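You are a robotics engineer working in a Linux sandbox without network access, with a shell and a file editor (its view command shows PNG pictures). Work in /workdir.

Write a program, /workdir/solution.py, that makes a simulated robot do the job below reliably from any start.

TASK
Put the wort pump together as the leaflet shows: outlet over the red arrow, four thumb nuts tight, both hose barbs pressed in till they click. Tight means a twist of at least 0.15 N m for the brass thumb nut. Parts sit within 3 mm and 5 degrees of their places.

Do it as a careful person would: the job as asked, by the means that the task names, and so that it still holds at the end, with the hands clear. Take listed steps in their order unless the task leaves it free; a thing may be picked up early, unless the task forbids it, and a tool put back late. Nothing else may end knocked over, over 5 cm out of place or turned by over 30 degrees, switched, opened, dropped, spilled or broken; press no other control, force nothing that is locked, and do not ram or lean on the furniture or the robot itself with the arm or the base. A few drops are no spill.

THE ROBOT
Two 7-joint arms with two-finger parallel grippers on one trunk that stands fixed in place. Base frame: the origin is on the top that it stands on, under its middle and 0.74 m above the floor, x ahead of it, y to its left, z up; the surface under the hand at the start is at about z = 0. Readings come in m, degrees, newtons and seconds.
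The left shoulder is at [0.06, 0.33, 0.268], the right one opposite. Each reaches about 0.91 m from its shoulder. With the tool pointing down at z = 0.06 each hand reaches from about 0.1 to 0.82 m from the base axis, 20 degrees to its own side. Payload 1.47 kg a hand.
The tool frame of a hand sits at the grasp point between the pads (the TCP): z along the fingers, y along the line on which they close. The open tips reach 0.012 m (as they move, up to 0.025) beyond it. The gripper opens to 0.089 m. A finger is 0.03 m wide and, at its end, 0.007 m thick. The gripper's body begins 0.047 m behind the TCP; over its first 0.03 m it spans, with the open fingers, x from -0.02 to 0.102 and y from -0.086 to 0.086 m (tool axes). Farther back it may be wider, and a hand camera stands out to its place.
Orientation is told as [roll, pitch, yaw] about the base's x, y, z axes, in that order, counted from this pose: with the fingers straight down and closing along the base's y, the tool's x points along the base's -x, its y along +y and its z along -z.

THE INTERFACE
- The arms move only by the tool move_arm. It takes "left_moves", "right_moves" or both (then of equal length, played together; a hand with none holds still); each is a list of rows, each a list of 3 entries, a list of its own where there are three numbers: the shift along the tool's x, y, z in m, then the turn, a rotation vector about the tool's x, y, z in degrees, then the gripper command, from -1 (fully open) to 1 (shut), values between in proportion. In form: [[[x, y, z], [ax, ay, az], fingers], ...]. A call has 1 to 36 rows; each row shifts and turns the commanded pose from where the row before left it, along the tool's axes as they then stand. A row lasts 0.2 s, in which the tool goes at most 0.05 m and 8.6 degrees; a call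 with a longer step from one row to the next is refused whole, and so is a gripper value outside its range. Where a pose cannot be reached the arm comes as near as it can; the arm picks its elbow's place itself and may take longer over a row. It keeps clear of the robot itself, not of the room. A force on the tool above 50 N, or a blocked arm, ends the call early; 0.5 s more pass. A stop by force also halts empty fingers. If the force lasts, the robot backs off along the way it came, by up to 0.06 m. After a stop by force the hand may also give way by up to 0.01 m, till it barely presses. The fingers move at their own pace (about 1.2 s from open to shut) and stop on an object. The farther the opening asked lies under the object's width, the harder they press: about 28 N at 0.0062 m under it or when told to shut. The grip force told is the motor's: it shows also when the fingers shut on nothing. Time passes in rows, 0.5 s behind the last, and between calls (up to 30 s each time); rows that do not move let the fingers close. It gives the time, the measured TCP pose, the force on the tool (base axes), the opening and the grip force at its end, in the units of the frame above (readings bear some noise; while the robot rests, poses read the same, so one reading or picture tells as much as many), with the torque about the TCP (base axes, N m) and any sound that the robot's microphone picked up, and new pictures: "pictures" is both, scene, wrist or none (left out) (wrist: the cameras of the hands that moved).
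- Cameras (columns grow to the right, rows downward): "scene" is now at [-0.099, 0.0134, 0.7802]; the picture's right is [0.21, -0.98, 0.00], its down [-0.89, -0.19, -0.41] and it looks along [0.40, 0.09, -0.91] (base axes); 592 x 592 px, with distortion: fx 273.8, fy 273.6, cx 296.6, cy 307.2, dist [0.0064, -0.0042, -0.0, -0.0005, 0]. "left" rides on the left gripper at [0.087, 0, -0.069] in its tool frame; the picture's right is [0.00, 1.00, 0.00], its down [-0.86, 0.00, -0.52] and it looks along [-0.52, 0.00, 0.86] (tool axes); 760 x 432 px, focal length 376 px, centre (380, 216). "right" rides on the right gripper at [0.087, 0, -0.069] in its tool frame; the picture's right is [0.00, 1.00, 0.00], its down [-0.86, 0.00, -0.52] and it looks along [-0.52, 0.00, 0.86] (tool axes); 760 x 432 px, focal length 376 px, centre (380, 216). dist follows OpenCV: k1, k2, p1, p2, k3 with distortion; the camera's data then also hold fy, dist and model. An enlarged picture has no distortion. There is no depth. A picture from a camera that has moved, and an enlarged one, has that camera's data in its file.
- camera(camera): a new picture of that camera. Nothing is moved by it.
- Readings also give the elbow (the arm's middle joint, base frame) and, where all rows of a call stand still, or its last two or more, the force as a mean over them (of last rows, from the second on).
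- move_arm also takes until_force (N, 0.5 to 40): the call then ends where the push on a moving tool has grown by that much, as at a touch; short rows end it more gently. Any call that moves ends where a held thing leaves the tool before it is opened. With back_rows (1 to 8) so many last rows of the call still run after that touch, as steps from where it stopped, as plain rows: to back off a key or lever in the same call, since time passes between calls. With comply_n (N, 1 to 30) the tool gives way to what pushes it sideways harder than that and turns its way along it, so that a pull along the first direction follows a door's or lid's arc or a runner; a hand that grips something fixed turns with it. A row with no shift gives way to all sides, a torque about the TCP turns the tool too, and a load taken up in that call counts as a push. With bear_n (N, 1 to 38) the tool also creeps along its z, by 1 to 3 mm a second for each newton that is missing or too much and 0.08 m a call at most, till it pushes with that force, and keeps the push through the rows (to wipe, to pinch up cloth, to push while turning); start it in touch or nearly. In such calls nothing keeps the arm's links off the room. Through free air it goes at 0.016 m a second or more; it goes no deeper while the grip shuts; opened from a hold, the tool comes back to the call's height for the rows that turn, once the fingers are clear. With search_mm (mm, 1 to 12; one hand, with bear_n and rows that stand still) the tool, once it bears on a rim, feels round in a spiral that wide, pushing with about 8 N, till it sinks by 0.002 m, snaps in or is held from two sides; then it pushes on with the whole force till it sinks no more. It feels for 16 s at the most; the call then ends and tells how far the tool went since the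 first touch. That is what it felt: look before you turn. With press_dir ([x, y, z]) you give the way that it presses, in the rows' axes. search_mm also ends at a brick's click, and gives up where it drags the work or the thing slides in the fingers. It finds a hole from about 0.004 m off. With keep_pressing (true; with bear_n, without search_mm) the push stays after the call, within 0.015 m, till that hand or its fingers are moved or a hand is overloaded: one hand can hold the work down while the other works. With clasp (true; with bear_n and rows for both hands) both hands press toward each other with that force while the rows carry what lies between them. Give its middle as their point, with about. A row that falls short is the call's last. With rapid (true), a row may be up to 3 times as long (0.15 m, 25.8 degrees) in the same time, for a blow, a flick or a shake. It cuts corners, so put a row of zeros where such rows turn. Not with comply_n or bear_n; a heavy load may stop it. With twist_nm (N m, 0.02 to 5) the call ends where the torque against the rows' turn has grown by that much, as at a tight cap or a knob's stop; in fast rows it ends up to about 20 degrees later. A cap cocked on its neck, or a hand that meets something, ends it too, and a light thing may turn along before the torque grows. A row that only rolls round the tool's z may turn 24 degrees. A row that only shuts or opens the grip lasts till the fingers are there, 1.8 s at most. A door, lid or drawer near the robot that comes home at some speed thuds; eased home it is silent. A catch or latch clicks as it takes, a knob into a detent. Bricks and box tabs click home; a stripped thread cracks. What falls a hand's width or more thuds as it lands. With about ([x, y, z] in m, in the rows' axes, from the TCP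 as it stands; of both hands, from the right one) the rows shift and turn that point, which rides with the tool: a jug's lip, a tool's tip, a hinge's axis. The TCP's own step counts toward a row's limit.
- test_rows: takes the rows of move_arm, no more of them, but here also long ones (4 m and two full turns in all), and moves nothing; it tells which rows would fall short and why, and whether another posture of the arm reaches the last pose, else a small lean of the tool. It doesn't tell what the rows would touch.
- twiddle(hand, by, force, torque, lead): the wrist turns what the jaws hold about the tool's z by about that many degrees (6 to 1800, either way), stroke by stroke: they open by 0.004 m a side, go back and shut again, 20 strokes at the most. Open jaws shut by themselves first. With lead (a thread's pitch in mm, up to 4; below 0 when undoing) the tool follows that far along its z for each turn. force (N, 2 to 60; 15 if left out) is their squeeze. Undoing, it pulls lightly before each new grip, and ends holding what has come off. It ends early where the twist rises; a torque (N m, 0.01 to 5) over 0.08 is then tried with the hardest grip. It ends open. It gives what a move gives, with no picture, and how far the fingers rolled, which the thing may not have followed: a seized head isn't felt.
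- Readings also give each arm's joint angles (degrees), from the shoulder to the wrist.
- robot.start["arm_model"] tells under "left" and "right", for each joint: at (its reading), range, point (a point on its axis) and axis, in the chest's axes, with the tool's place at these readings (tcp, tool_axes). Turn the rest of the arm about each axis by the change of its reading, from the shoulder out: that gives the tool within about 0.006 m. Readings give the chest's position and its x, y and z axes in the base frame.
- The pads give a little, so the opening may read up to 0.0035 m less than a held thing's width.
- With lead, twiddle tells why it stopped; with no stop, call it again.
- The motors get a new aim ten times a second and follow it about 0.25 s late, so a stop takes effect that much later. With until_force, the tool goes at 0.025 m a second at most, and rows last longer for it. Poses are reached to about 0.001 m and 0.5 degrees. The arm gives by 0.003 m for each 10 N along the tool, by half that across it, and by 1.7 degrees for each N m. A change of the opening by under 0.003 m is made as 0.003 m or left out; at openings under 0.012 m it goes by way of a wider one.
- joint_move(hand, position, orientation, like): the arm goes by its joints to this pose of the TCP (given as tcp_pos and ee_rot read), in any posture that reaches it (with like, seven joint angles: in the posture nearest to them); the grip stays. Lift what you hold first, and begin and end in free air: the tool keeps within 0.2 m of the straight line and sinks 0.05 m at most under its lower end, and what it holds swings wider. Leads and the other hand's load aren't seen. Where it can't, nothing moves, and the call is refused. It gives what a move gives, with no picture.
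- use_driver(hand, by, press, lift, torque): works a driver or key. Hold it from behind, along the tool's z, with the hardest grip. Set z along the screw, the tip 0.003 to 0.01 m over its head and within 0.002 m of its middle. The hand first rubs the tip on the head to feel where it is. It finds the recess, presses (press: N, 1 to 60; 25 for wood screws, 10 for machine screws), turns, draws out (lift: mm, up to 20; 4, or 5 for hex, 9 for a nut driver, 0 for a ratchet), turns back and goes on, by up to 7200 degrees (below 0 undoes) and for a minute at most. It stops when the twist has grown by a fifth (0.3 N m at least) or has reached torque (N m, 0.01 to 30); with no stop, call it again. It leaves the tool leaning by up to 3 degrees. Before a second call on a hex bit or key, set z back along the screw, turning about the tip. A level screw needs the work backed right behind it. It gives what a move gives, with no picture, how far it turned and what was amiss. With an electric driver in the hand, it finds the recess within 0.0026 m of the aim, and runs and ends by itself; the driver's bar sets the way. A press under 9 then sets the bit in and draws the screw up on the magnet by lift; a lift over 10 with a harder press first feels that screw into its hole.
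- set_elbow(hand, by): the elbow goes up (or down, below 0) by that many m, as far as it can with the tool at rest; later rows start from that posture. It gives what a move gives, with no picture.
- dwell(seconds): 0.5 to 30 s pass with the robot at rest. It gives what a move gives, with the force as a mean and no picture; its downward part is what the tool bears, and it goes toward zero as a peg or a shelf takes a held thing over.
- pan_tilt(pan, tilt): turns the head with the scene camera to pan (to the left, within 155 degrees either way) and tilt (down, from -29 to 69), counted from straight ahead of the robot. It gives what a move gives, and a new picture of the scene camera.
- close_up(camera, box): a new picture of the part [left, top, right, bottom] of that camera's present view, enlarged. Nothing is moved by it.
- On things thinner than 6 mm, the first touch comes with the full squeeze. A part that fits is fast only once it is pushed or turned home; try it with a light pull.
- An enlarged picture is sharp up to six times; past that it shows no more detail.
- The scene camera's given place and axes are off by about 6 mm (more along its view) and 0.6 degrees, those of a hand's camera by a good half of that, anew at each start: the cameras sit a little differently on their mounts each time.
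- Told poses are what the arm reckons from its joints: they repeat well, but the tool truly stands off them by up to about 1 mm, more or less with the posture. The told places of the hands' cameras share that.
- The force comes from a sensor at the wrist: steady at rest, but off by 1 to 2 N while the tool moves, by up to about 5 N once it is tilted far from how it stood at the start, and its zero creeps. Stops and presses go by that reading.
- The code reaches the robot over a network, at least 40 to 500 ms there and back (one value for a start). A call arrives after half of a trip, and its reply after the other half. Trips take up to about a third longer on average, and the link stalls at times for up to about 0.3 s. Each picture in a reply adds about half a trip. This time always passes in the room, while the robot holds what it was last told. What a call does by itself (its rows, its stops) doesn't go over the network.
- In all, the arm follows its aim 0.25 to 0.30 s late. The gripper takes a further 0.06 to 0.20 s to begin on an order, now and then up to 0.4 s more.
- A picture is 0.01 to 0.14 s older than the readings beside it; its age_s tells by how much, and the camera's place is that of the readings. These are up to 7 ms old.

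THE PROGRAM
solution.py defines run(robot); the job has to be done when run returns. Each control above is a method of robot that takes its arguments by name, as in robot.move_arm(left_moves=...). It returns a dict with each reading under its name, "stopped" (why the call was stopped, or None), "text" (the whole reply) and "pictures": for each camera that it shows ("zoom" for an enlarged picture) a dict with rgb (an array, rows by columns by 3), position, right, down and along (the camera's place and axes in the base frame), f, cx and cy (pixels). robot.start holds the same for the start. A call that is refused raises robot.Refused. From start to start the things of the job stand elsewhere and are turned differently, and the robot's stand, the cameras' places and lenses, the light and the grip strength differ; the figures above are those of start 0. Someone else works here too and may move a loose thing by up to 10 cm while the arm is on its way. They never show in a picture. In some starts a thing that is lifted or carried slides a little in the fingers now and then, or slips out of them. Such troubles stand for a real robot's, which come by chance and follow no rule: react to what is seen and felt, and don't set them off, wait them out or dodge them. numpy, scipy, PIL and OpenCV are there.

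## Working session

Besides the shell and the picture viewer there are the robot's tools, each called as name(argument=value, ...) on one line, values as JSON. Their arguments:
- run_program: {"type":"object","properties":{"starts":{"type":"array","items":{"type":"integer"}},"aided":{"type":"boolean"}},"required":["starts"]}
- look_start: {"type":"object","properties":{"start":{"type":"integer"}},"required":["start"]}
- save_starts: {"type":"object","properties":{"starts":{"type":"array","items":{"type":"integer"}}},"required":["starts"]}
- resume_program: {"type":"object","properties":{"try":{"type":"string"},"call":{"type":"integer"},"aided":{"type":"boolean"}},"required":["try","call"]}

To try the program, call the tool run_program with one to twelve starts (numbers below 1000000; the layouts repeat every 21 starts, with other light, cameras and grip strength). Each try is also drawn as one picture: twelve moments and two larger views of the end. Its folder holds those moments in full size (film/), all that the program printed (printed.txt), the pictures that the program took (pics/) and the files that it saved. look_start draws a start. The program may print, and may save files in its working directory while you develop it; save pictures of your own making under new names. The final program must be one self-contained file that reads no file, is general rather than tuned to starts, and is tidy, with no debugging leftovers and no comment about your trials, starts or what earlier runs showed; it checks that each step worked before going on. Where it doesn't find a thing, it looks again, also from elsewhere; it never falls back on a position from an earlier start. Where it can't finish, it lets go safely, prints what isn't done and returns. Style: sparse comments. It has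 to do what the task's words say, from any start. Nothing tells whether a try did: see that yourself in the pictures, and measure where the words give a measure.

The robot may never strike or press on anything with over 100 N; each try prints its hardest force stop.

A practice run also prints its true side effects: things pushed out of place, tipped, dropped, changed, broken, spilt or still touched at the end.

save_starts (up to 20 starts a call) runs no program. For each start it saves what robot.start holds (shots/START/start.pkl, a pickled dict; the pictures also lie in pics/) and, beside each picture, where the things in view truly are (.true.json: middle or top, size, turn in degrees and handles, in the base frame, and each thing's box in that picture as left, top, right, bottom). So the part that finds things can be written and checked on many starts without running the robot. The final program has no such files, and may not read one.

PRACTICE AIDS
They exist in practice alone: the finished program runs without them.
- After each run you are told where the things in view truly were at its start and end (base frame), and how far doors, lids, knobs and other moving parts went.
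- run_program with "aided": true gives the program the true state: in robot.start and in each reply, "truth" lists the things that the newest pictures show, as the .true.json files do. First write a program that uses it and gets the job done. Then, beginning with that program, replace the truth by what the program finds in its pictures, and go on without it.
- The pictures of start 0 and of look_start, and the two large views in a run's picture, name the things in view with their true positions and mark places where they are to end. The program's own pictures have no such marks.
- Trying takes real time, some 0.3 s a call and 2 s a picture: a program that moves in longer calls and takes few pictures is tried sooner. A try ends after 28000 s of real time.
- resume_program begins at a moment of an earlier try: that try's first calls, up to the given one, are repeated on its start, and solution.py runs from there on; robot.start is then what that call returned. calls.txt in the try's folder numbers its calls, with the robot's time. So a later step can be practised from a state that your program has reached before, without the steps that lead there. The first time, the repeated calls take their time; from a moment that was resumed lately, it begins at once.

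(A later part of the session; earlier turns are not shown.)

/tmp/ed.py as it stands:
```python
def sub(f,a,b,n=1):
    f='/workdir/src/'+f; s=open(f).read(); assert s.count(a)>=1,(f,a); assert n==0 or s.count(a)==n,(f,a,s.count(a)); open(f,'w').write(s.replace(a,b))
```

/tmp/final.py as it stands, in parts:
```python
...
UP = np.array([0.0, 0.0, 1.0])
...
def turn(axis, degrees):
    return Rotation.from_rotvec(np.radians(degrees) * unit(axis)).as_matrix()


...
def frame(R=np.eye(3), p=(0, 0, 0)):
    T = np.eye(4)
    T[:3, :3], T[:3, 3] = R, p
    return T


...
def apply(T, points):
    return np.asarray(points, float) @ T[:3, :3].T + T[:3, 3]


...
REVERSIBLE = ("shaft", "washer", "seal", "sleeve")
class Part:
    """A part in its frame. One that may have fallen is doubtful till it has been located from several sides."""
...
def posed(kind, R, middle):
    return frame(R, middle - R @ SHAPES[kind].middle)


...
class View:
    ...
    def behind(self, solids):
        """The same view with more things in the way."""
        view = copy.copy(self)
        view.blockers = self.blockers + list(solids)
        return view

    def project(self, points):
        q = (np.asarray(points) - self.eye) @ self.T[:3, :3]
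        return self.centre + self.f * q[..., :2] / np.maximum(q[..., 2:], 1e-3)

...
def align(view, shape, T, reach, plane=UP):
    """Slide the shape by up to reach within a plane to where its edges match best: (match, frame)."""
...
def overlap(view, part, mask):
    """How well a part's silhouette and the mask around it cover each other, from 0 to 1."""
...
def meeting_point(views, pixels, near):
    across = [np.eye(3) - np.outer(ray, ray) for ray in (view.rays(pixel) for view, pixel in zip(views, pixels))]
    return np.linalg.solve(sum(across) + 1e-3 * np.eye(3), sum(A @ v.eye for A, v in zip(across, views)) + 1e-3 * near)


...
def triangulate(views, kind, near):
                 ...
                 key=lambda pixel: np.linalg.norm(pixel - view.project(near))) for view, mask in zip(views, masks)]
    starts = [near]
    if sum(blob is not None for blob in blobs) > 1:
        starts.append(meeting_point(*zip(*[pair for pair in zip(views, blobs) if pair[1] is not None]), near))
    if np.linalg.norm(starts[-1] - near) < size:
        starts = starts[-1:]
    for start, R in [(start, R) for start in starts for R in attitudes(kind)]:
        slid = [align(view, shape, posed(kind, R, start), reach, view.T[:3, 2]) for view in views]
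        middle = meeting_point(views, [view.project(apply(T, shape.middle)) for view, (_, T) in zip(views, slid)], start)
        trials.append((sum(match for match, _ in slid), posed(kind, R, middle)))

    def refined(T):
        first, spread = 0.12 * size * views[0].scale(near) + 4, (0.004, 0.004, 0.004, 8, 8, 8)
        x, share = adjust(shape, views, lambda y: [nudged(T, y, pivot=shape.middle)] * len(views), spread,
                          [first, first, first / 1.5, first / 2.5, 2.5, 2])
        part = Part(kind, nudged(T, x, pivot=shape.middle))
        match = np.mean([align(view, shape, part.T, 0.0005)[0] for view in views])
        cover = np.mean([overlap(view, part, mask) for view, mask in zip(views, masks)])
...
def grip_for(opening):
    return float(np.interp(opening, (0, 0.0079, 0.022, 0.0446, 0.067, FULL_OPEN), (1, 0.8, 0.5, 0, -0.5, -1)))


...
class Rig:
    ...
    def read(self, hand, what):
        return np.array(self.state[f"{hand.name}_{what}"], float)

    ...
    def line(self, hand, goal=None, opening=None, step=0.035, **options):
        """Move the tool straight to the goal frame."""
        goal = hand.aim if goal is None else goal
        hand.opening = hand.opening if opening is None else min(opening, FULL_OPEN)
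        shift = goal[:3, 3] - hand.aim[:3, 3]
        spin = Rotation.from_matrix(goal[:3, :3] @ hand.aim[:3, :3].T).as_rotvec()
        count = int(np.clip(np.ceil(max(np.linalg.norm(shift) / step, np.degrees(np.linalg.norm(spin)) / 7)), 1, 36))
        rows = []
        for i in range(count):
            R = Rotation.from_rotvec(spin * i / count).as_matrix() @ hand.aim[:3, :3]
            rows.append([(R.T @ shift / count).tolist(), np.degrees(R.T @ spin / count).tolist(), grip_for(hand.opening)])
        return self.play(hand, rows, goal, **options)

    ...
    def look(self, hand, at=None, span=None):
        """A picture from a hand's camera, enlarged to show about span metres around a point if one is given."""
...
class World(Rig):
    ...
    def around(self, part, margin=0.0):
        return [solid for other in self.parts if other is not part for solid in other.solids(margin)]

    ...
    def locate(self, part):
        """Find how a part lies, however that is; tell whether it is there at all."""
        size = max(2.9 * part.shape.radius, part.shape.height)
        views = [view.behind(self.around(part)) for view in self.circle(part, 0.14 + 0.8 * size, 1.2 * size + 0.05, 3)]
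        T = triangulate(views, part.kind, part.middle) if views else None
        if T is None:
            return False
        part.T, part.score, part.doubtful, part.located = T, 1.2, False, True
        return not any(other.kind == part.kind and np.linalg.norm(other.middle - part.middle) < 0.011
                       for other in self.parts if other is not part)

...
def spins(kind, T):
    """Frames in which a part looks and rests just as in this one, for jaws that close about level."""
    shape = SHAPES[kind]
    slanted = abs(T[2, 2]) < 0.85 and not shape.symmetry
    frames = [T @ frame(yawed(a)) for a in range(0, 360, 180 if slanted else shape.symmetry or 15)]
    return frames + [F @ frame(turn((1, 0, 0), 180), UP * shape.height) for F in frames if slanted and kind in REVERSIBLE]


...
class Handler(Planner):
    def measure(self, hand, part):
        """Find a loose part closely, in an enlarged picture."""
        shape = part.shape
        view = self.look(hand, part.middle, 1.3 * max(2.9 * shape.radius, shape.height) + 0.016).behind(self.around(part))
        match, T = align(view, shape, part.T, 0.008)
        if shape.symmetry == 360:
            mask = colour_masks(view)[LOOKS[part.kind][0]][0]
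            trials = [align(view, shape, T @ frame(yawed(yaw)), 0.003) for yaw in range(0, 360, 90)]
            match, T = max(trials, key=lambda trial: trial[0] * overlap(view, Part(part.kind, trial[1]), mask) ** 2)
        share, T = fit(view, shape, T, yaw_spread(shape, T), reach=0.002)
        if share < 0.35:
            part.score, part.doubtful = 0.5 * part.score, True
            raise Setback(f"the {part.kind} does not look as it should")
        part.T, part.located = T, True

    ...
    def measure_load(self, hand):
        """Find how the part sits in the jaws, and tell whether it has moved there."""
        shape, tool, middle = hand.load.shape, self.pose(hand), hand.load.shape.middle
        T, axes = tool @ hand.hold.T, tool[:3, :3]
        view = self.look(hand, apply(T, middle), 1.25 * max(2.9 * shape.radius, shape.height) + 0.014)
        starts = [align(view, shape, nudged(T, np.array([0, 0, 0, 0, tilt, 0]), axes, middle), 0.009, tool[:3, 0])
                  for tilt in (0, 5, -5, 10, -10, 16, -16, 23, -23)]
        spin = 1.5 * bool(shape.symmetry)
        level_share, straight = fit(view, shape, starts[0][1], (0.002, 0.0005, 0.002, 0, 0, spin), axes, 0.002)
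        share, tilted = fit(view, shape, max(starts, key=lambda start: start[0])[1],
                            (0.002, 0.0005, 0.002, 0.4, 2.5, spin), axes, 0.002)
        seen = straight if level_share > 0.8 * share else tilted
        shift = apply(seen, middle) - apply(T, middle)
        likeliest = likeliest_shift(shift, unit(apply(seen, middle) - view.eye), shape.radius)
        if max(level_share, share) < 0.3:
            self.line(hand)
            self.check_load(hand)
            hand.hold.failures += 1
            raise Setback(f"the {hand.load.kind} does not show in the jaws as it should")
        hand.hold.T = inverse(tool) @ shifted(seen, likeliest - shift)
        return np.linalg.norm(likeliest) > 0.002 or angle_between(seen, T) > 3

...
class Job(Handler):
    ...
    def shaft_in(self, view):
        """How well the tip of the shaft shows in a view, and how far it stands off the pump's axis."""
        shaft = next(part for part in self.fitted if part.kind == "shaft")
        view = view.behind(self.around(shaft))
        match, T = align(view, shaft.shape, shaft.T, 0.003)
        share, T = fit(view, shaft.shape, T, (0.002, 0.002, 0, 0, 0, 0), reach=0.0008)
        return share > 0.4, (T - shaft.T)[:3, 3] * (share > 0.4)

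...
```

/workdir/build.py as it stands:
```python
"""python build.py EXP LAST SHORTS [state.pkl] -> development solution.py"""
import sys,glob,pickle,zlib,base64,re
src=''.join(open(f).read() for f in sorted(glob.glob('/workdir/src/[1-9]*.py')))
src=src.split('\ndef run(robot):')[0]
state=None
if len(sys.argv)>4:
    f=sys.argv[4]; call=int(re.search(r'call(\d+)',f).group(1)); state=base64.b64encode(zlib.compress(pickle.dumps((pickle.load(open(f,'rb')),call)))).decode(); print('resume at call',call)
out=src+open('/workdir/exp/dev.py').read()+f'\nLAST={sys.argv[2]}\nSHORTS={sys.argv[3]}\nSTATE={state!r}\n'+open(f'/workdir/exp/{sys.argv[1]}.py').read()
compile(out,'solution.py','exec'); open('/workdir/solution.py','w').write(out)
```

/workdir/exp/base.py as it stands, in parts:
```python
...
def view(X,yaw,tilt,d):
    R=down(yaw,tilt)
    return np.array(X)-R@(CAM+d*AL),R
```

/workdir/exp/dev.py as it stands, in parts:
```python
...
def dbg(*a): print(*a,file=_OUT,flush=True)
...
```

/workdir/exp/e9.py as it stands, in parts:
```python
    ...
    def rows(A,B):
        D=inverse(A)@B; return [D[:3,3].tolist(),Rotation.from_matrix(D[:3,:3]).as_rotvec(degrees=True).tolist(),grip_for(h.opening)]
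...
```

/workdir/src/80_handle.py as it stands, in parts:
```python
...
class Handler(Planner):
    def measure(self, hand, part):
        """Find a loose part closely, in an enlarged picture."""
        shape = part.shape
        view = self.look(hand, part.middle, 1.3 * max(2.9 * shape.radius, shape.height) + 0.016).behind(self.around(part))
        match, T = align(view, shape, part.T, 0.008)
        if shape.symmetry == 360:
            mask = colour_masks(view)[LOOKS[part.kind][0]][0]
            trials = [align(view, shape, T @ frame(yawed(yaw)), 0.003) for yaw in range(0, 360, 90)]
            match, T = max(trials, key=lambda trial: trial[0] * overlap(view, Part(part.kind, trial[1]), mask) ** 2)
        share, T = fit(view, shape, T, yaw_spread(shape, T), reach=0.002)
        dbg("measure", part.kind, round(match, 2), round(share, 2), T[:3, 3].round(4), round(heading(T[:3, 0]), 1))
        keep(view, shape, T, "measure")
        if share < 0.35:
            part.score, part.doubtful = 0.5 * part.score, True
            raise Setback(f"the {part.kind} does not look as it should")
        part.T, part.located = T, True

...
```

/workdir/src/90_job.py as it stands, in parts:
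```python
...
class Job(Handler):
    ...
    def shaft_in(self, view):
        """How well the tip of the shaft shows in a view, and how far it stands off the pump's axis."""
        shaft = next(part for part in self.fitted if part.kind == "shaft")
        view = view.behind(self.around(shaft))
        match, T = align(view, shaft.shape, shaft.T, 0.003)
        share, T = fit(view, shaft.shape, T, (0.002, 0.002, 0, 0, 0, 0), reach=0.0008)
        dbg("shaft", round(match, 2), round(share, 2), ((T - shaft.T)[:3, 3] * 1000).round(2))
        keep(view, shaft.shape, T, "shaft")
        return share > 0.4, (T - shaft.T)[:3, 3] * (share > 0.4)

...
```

```bash
cd /workdir; sed -n 12,147p src/10_kin.py; sed -n 60,232p src/20_shapes.py
```

```text
HANDS = ("left", "right")
UP = np.array([0.0, 0.0, 1.0])
FINGERS_DOWN = np.diag([-1.0, 1.0, -1.0])
CAMERA_AT = np.array([0.087, 0.0, -0.069])
CAMERA_LOOK = np.array([-0.5183, 0.0, 0.8552])
FULL_OPEN = 0.089


# ---------------------------------------------------------------- geometry

def unit(v):
    v = np.asarray(v, float)
    return v / np.maximum(np.linalg.norm(v, axis=-1, keepdims=True), 1e-12)


def wrap(degrees, period=360.0):
    return (degrees + period / 2) % period - period / 2


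def turn(axis, degrees):
    return Rotation.from_rotvec(np.radians(degrees) * unit(axis)).as_matrix()


def yawed(degrees):
    c, s = np.cos(np.radians(degrees)), np.sin(np.radians(degrees))
    return np.array([[c, -s, 0], [s, c, 0], [0, 0, 1.0]])


def heading(v):
    return float(np.degrees(np.arctan2(v[1], v[0])))


def frame(R=np.eye(3), p=(0, 0, 0)):
    T = np.eye(4)
    T[:3, :3], T[:3, 3] = R, p
    return T


def shifted(T, by):
    return frame(T[:3, :3], T[:3, 3] + by)


def apply(T, points):
    return np.asarray(points, float) @ T[:3, :3].T + T[:3, 3]


def inverse(T):
    return frame(T[:3, :3].T, -T[:3, :3].T @ T[:3, 3])


def angle_between(A, B):
    return float(np.degrees(np.arccos(np.clip((np.trace(A[:3, :3].T @ B[:3, :3]) - 1) / 2, -1, 1))))


def tool_axes(yaw, lean=0.0):
    """Fingers down; a positive lean lifts the camera's side of the hand."""
    return yawed(yaw) @ FINGERS_DOWN @ turn((0, 1, 0), lean)


def tip_reach(width):
    """How far the finger tips stand out beyond the TCP at this opening."""
    return float(np.sqrt(0.055 ** 2 - (width / 2 - 0.0085) ** 2) - 0.0295)


# ---------------------------------------------------------------- kinematics

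class Arm:
    """Batched forward and inverse kinematics from the robot's own arm model."""

    def __init__(self, model, chest):
        self.at = np.array(model["at"], float)
        self.low, self.high = np.array(model["range"], float).T
        self.points = np.array(model["point"], float) + chest
        self.axes = unit(model["axis"])
        u, _, vt = np.linalg.svd(np.array(model["tool_axes"], float).T)
        self.tool = frame(u @ vt, np.array(model["tcp"]) + chest)
        self.base = self.points[0] * [1, 1, 0]
        self.sense = np.sign(self.axes[0, 2])
        self.cross = np.array([np.cross(np.eye(3), a) for a in self.axes])

    def forward(self, q):
        """Joint points, joint axes and tool frames for joint angles of shape (n, 7)."""
        delta = np.radians(np.atleast_2d(q) - self.at)
        n = len(delta)
        R, t = np.tile(np.eye(3), (n, 1, 1)), np.zeros((n, 3))
        points, axes = np.empty((n, 7, 3)), np.empty((n, 7, 3))
        for i, K in enumerate(self.cross):
            points[:, i], axes[:, i] = R @ self.points[i] + t, R @ self.axes[i]
            a = delta[:, i, None, None]
            R = R @ (np.eye(3) + np.sin(a) * K + (1 - np.cos(a)) * (K @ K))
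            t = points[:, i] - R @ self.points[i]
        T = np.tile(np.eye(4), (n, 1, 1))
        T[:, :3, :3], T[:, :3, 3] = R @ self.tool[:3, :3], R @ self.tool[:3, 3] + t
        return points, axes, T

    def solve(self, goals, q, locked=None, rounds=25):
        """Joint angles near q for each goal frame, and which of them reach it."""
        q = np.array(q, float)
        live = np.arange(len(q))
        reached = np.zeros(len(q), bool)
        for _ in range(rounds):
            points, axes, T = self.forward(q[live])
            spin = Rotation.from_matrix(goals[live, :3, :3] @ T[:, :3, :3].transpose(0, 2, 1)).as_rotvec()
            error = np.hstack([goals[live, :3, 3] - T[:, :3, 3], 0.3 * spin])
            size = np.linalg.norm(error, axis=1)
            J = np.concatenate([np.cross(axes, T[:, None, :3, 3] - points), 0.3 * axes], 2)
            if locked is not None:
                J[:, locked] = 0
            damping = (1e-5 + 0.05 * size ** 2)[:, None, None] * np.eye(6)
            step = np.degrees(J @ np.linalg.solve(J.transpose(0, 2, 1) @ J + damping, error[..., None]))[..., 0]
            step *= np.minimum(1, 25 / (np.abs(step).max(1, keepdims=True) + 1e-9))
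            q[live] = np.clip(q[live] + step, self.low + 1, self.high - 1)
            reached[live] = size < 3e-4
            live = live[size >= 3e-4]
            if not len(live):
                break
        return q, reached

    def postures(self, goals, swivels):
        """Elbow-up solutions for each goal and each swivel of the upper arm: (goal index, angles)."""
        index = np.repeat(np.arange(len(goals)), len(swivels))
        goals = np.asarray(goals)[index]
        wrist = goals[:, :3, 3] - 0.247 * goals[:, :3, 2] - self.base
        reach = np.hypot(wrist[:, 0], wrist[:, 1])
        q = np.zeros((len(goals), 7))
        q[:, 2] = np.tile(swivels, len(goals) // len(swivels))
        q[:, 0] = self.sense * np.degrees(np.arctan2(wrist[:, 1], wrist[:, 0])) - 0.8 * q[:, 2]
        q[:, 1] = np.interp(reach, (0.2, 0.45, 0.7), (-35, 5, 55))
        q[:, 3] = np.interp(reach, (0.2, 0.45, 0.7), (160, 125, 55))
        q[:, 5] = 180 - q[:, 3] - q[:, 1]
        q = np.clip(q, self.low + 1, self.high - 1)
        _, axes, T = self.forward(q)
        sine = (np.cross(T[:, :3, 1], goals[:, :3, 1]) * axes[:, 6]).sum(1)
        q[:, 6] = np.degrees(np.arctan2(sine, (T[:, :3, 1] * goals[:, :3, 1]).sum(1)))
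        q, reached = self.solve(goals, q, locked=2)
        return index[reached], q[reached]
        rays, offsets = points - eye, self.centres - eye
        t = np.clip(rays @ offsets.T / (rays ** 2).sum(1, keepdims=True), 0, 1)
        misses = np.linalg.norm(t[..., None] * rays[:, None] - offsets, axis=2)
        return ((misses < self.radii) & (t > 0)).any(1)


def box(low, high, margin=0.0, bore=0.0):
    low, high = np.array(low, float), np.array(high, float)
    return Solid(frame(p=(low + high) / 2), (high - low) / 2, False, margin, bore)


def post(radius, bottom, top, x=0.0, y=0.0, margin=0.0, bore=0.0):
    return Solid(frame(p=(x, y, (bottom + top) / 2)), (radius, radius, (top - bottom) / 2), True, margin, bore)


class Shape:
    """A part's solids and the edges that show in a picture. Sizes are given in mm."""

    def __init__(self, height, radius, symmetry=0):
        self.height, self.radius, self.symmetry = height / 1000, radius / 1000, symmetry
        self.middle = UP * self.height / 2
        self.solids, self.cones = [], []
        self.points, self.tangents = np.zeros((0, 3)), np.zeros((0, 3))
        self.spacing = float(np.clip(radius / 9, 1.2, 5))

    def _add(self, points, tangents):
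        self.points = np.vstack([self.points, np.array(points) / 1000])
        self.tangents = np.vstack([self.tangents, tangents])
        return self

    def rings(self, *circles, x=0, y=0):
        for r, z in circles:
            a = np.linspace(0, 2 * np.pi, max(14, int(2 * np.pi * r / self.spacing)), endpoint=False)
            self._add(np.c_[x + r * np.cos(a), y + r * np.sin(a), z + 0 * a], np.c_[-np.sin(a), np.cos(a), 0 * a])
        return self

    def lathe(self, *profile, x=0, y=0, bore=0, edges=True):
        for (r0, z0), (r1, z1) in zip(profile, profile[1:]):
            if z1 > z0:
                self.solids.append(post(*np.array([min(r0, r1), z0, z1, x, y]) / 1000, bore=bore / 1000))
            if edges and z1 > z0 + 2:
                self.cones.append((x, y, r0, z0, r1, z1))
        return self.rings(*profile, x=x, y=y) if edges else self

    def slab(self, x0, x1, y0, y1, z0, z1, bore=0, edges=True):
        self.solids.append(box(np.array([x0, y0, z0]) / 1000, np.array([x1, y1, z1]) / 1000, bore=bore / 1000))
        corners = np.array([(x0, y0), (x1, y0), (x1, y1), (x0, y1), (x0, y0)], float)
        for z in (z0, z1) if edges else ():
            for a, b in zip(corners, corners[1:]):
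                t = np.linspace(0.04, 0.96, int(np.linalg.norm(b - a) / self.spacing))[:, None]
                self._add(np.c_[a + t * (b - a), z + 0 * t], np.tile([*unit(b - a), 0], (len(t), 1)))
        return self

    def bolt_holes(self, *circles):
        for x, y in STUDS_MM:
            self.rings(*circles, x=x, y=y)
        return self

    def edges(self, eye):
        """Points and tangents of the edges that an eye sees, all in the part's frame."""
        points, tangents = [self.points], [self.tangents]
        for x, y, r0, z0, r1, z1 in self.cones:
            towards = eye[:2] * 1000 - (x, y)
            spread = np.arccos(min(1, r0 / max(np.linalg.norm(towards), 1e-6)))
            t = np.linspace(0.1, 0.9, max(2, int((z1 - z0) / self.spacing)))[:, None]
            for a in np.arctan2(towards[1], towards[0]) + np.array([spread, -spread]):
                p, q = (np.array([x + r * np.cos(a), y + r * np.sin(a), z]) for r, z in ((r0, z0), (r1, z1)))
                points.append((p + t * (q - p)) / 1000)
                tangents.append(np.tile(unit(q - p), (len(t), 1)))
        points, tangents = np.vstack(points), np.vstack(tangents)
        seen = ~hidden(self.solids, eye, points) & (np.abs((unit(points - eye) * tangents).sum(1)) < 0.93)
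        return points[seen], tangents[seen]


def hidden(solids, eye, points):
    result = np.zeros(len(points), bool)
    for solid in solids:
        result |= solid.hides(eye, points)
    return result


STUDS_MM = ((34, 34), (-34, -34), (34, -34), (-34, 34))


def build_shapes():
    motor = (Shape(131, 60, 360).slab(-75, 75, -60, 60, 0, 8).lathe((37, 8), (37, 78), bore=18.8, edges=False)
             .slab(-44, 44, -44, 44, 78, 88, bore=18.8).rings((18.8, 88)))
    for x, y in STUDS_MM:
        motor.lathe((3, 88), (3, 130), (2, 131), x=x, y=y)
    barb = Shape(45, 14).lathe((5.3, 0), (6.45, 1.1), (6.45, 12), (10, 12), (11, 13), (11, 23), (10, 24), (6.5, 24),
                               (5, 31), (6.5, 31), (5, 38), (6.5, 38), (4.9, 45))
    return {
        "motor": motor,
        "board": Shape(28, 110, 360).slab(-100, 100, -85, 85, 0, 28)
        .rings((7.5, 28), x=-70, y=55).rings((7.5, 28), y=55),
        "housing": Shape(50, 40, 360).lathe((18, 0), (18, 22), bore=14.5, edges=False)
        .slab(-44, 44, -44, 44, 22, 28, bore=14.5).bolt_holes((3.7, 28))
        .lathe((29, 28), (29, 40), (24.6, 40), (24.6, 46), bore=21.5).rings((21.5, 46))
        .slab(29, 52, -6.5, 6.5, 26, 39, edges=False).lathe((11, 24), (11, 49.7), x=62).rings((6.9, 49.8), x=62),
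        "shaft": Shape(48, 9).lathe((3.4, 0), (4, 0.6), (4, 47.4), (3.4, 48)),
        "washer": Shape(5, 11).lathe((10.5, 0), (11, 0.5), (11, 4.5), (10.5, 5))
        .rings((5.1, 5), (5.1, 0)),
        "impeller": Shape(23, 20).lathe((13, 0), (13, 13), (20, 13), (20, 15), (8, 15), (8, 23))
        .rings((4.6, 22.8), (4.6, 0.2)),
        "seal": Shape(6, 29).lathe((29, 0.4), (29, 5.6), bore=25).rings((25.2, 5.7)),
        "sleeve": Shape(18, 9).lathe((6.4, 0), (7, 0.6), (7, 17.4), (6.4, 18)).rings((4, 18), (4, 0)),
        "cover": Shape(28, 40, 90).slab(-44, 44, -44, 44, 0, 8).bolt_holes((3.7, 8))
        .lathe((12, 8), (12, 27.6)).rings((6.9, 27.7)),
        "nut": Shape(16, 11).lathe((8, 0), (8, 4), (10.3, 4), (11.2, 4.9), (11.2, 15.2), (10.3, 16))
        .rings((3.8, 16), (3.8, 0)),
        "red barb": barb,
        "blue barb": barb,
    }


SHAPES = build_shapes()
COUNTS = {"housing": 1, "shaft": 1, "washer": 2, "impeller": 1, "seal": 1, "sleeve": 4, "cover": 1, "nut": 4,
          "red barb": 1, "blue barb": 1}
REVERSIBLE = ("shaft", "washer", "seal", "sleeve")


class Part:
    """A part in its frame. One that may have fallen is doubtful till it has been located from several sides."""

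    def __init__(self, kind, T, score=0.0):
        self.kind, self.T, self.shape, self.score = kind, T, SHAPES[kind], score
        self.seat = None
        self.doubtful = self.located = False

    @property
    def middle(self):
        return apply(self.T, self.shape.middle)

    @property
    def tilt(self):
        return float(np.degrees(np.arccos(np.clip(self.T[2, 2], -1, 1))))

    @property
    def bottom(self):
        return min(solid.corners()[:, 2].min() for solid in self.solids())

    def solids(self, margin=0.0):
        return [solid.at(self.T, margin) for solid in self.shape.solids]

    def halo(self):
        """Points around the part's top, from which to tell how much of it would show."""
        a = np.radians(np.arange(0, 360, 30))
        top = max(solid.corners()[:, 2].max() for solid in self.solids())
        return np.c_[self.middle[:2] + self.shape.radius * np.c_[np.cos(a), np.sin(a)], 0 * a + top + 0.001]


def posed(kind, R, middle):
    return frame(R, middle - R @ SHAPES[kind].middle)


class Stack:
    """The motor with the parts on it, as one shape."""

    middle, radius = SHAPES["motor"].middle, SHAPES["motor"].radius

    def __init__(self, fitted):
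        self.members = [(SHAPES["motor"], np.eye(4))] + [(part.shape, part.seat) for part in fitted]

    def edges(self, eye):
        solids = [[s.at(seat) for s in shape.solids] for shape, seat in self.members]
        points, tangents = [], []
        for i, (shape, seat) in enumerate(self.members):
            p, t = shape.edges(apply(inverse(seat), eye))
            p, t = apply(seat, p), t @ seat[:3, :3].T
            seen = ~hidden([s for group in solids[:i] + solids[i + 1:] for s in group], eye, p)
            points.append(p[seen])
            tangents.append(t[seen])
        return np.vstack(points), np.vstack(tangents)
```

```bash
cd /workdir; python - <<'E'
exec(open('/tmp/ed.py').read())
sub('45_detect.py',"""        middle = meeting_point(views, [view.project(apply(T, shape.middle)) for view, (_, T) in zip(views, slid)], start)
        trials.append((sum(match for match, _ in slid), posed(kind, R, middle)))""","""        pixels = [view.project(apply(T, shape.middle)) for view, (_, T) in zip(views, slid)]
        trials.append((sum(match for match, _ in slid), posed(kind, R, meeting_point(views, pixels, start))))""")
sub('50_rig.py',"""        rows = []
        for i in range(count):
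            R = Rotation.from_rotvec(spin * i / count).as_matrix() @ hand.aim[:3, :3]
            rows.append([(R.T @ shift / count).tolist(), np.degrees(R.T @ spin / count).tolist(), grip_for(hand.opening)])""","""        rows, grip = [], grip_for(hand.opening)
        for i in range(count):
            R = Rotation.from_rotvec(spin * i / count).as_matrix() @ hand.aim[:3, :3]
            rows.append([(R.T @ shift / count).tolist(), np.degrees(R.T @ spin / count).tolist(), grip])""")
sub('70_plan.py',"""    return frames + [F @ frame(turn((1, 0, 0), 180), UP * shape.height) for F in frames if slanted and kind in REVERSIBLE]""","""    flip = frame(turn((1, 0, 0), 180), UP * shape.height)
    return frames + [F @ flip for F in frames if slanted and kind in REVERSIBLE]""")
sub('80_handle.py',"""        view = self.look(hand, part.middle, 1.3 * max(2.9 * shape.radius, shape.height) + 0.016).behind(self.around(part))
        match, T = align(view, shape, part.T, 0.008)""","""        view = self.look(hand, part.middle, 1.3 * shape.size + 0.016).behind(self.around(part))
        T = align(view, shape, part.T, 0.008)[1]""")
sub('80_handle.py',"""            match, T = max(trials, key=lambda trial: trial[0] * overlap(view, Part(part.kind, trial[1]), mask) ** 2)""","""            T = max(trials, key=lambda trial: trial[0] * overlap(view, Part(part.kind, trial[1]), mask) ** 2)[1]""")
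sub('80_handle.py','dbg("measure", part.kind, round(match, 2), round(share, 2)','dbg("measure", part.kind, round(share, 2)')
sub('80_handle.py',"1.25 * max(2.9 * shape.radius, shape.height) + 0.014","1.25 * shape.size + 0.014")
sub('60_world.py',"size = max(2.9 * part.shape.radius, part.shape.height)","size = part.shape.size")
sub('20_shapes.py',"        self.middle = UP * self.height / 2\n","        self.middle, self.size = UP * self.height / 2, max(2.9 * self.radius, self.height)\n")
sub('90_job.py',"""        match, T = align(view, shaft.shape, shaft.T, 0.003)
""","""        T = align(view, shaft.shape, shaft.T, 0.003)[1]
""")
sub('90_job.py','dbg("shaft", round(match, 2), round(share, 2)','dbg("shaft", round(share, 2)')
E
python final.py /tmp/final.py; python build.py e7 2 '[]'
```

```text
unused top []
unused attrs set()
2633 lines
```

run_program(starts=[128], aided=true)

```text
start 128: the program ran to its end; ended at 101 s after 67 calls; force stops 0; side effects: none; picture: runs/032_start128/film.png
truly, at the start (base frame, m): pump motor middle [0.332, 0.225, 0.065], turned -108.0 degrees; pump housing middle [0.356, 0.408, 0.025], turned -104.0 degrees; ceramic shaft middle [0.436, -0.088, 0.028], turned -103.0 degrees; thrust washer middle [0.382, -0.075, 0.039], turned -103.0 degrees; impeller middle [0.17, 0.086, 0.012], turned -36.0 degrees; thrust washer middle [0.329, -0.063, 0.039], turned -103.0 degrees; housing seal middle [0.377, 0.039, 0.039], turned -103.0 degrees; pump cover middle [0.349, 0.664, 0.014], turned 151.0 degrees; stud sleeve middle [0.218, 0.173, 0.009], turned 11.0 degrees; stud sleeve middle [0.328, 0.511, 0.009], turned 171.0 degrees; stud sleeve middle [0.382, 0.542, 0.009], turned -33.0 degrees; brass thumb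 nut middle [0.61, -0.112, 0.008], turned 102.0 degrees; brass thumb nut middle [0.474, 0.163, 0.008], turned 42.0 degrees; brass thumb nut middle [0.312, -0.163, 0.008], turned -137.0 degrees; brass thumb nut middle [0.407, -0.156, 0.008], turned -57.0 degrees; blue hose barb middle [0.486, 0.275, 0.011], turned 162.0 degrees
truly, at the end (base frame, m): pump motor middle [0.332, 0.225, 0.065], turned -108.0 degrees; pump housing middle [0.327, 0.212, 0.091], turned -109.0 degrees; ceramic shaft middle [0.332, 0.225, 0.093], turned -89.0 degrees; thrust washer middle [0.382, -0.075, 0.039], turned -103.0 degrees; impeller middle [0.17, 0.086, 0.012], turned -36.0 degrees; thrust washer middle [0.329, -0.063, 0.039], turned -103.0 degrees; housing seal middle [0.377, 0.039, 0.039], turned -103.0 degrees; pump cover middle [0.349, 0.664, 0.014], turned 151.0 degrees; stud sleeve middle [0.218, 0.173, 0.009], turned 11.0 degrees; stud sleeve middle [0.2, 0.376, 0.009], turned 53.0 degrees; brass thumb nut middle [0.61, -0.112, 0.008], turned 102.0 degrees; brass thumb nut middle [0.474, 0.163, 0.008], turned 42.0 degrees; brass thumb nut middle [0.312, -0.163, 0.008], turned -137.0 degrees; brass thumb nut middle [0.407, -0.156, 0.008], turned -57.0 degrees; blue hose barb middle [0.486, 0.275, 0.011], turned 162.0 degrees; red hose barb middle [0.448, -0.22, 0.011], turned -122.0 degrees
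```

```bash
cd /workdir; grep "^calibrated\|SETBACK" runs/032_start128/out.txt; python build.py e7 17 '[]'
```

```text
calibrated left 0.82 [  4.33   1.29 -16.03   0.36   0.08  -0.08] [ 0.331   0.2251 -0.    ]
```

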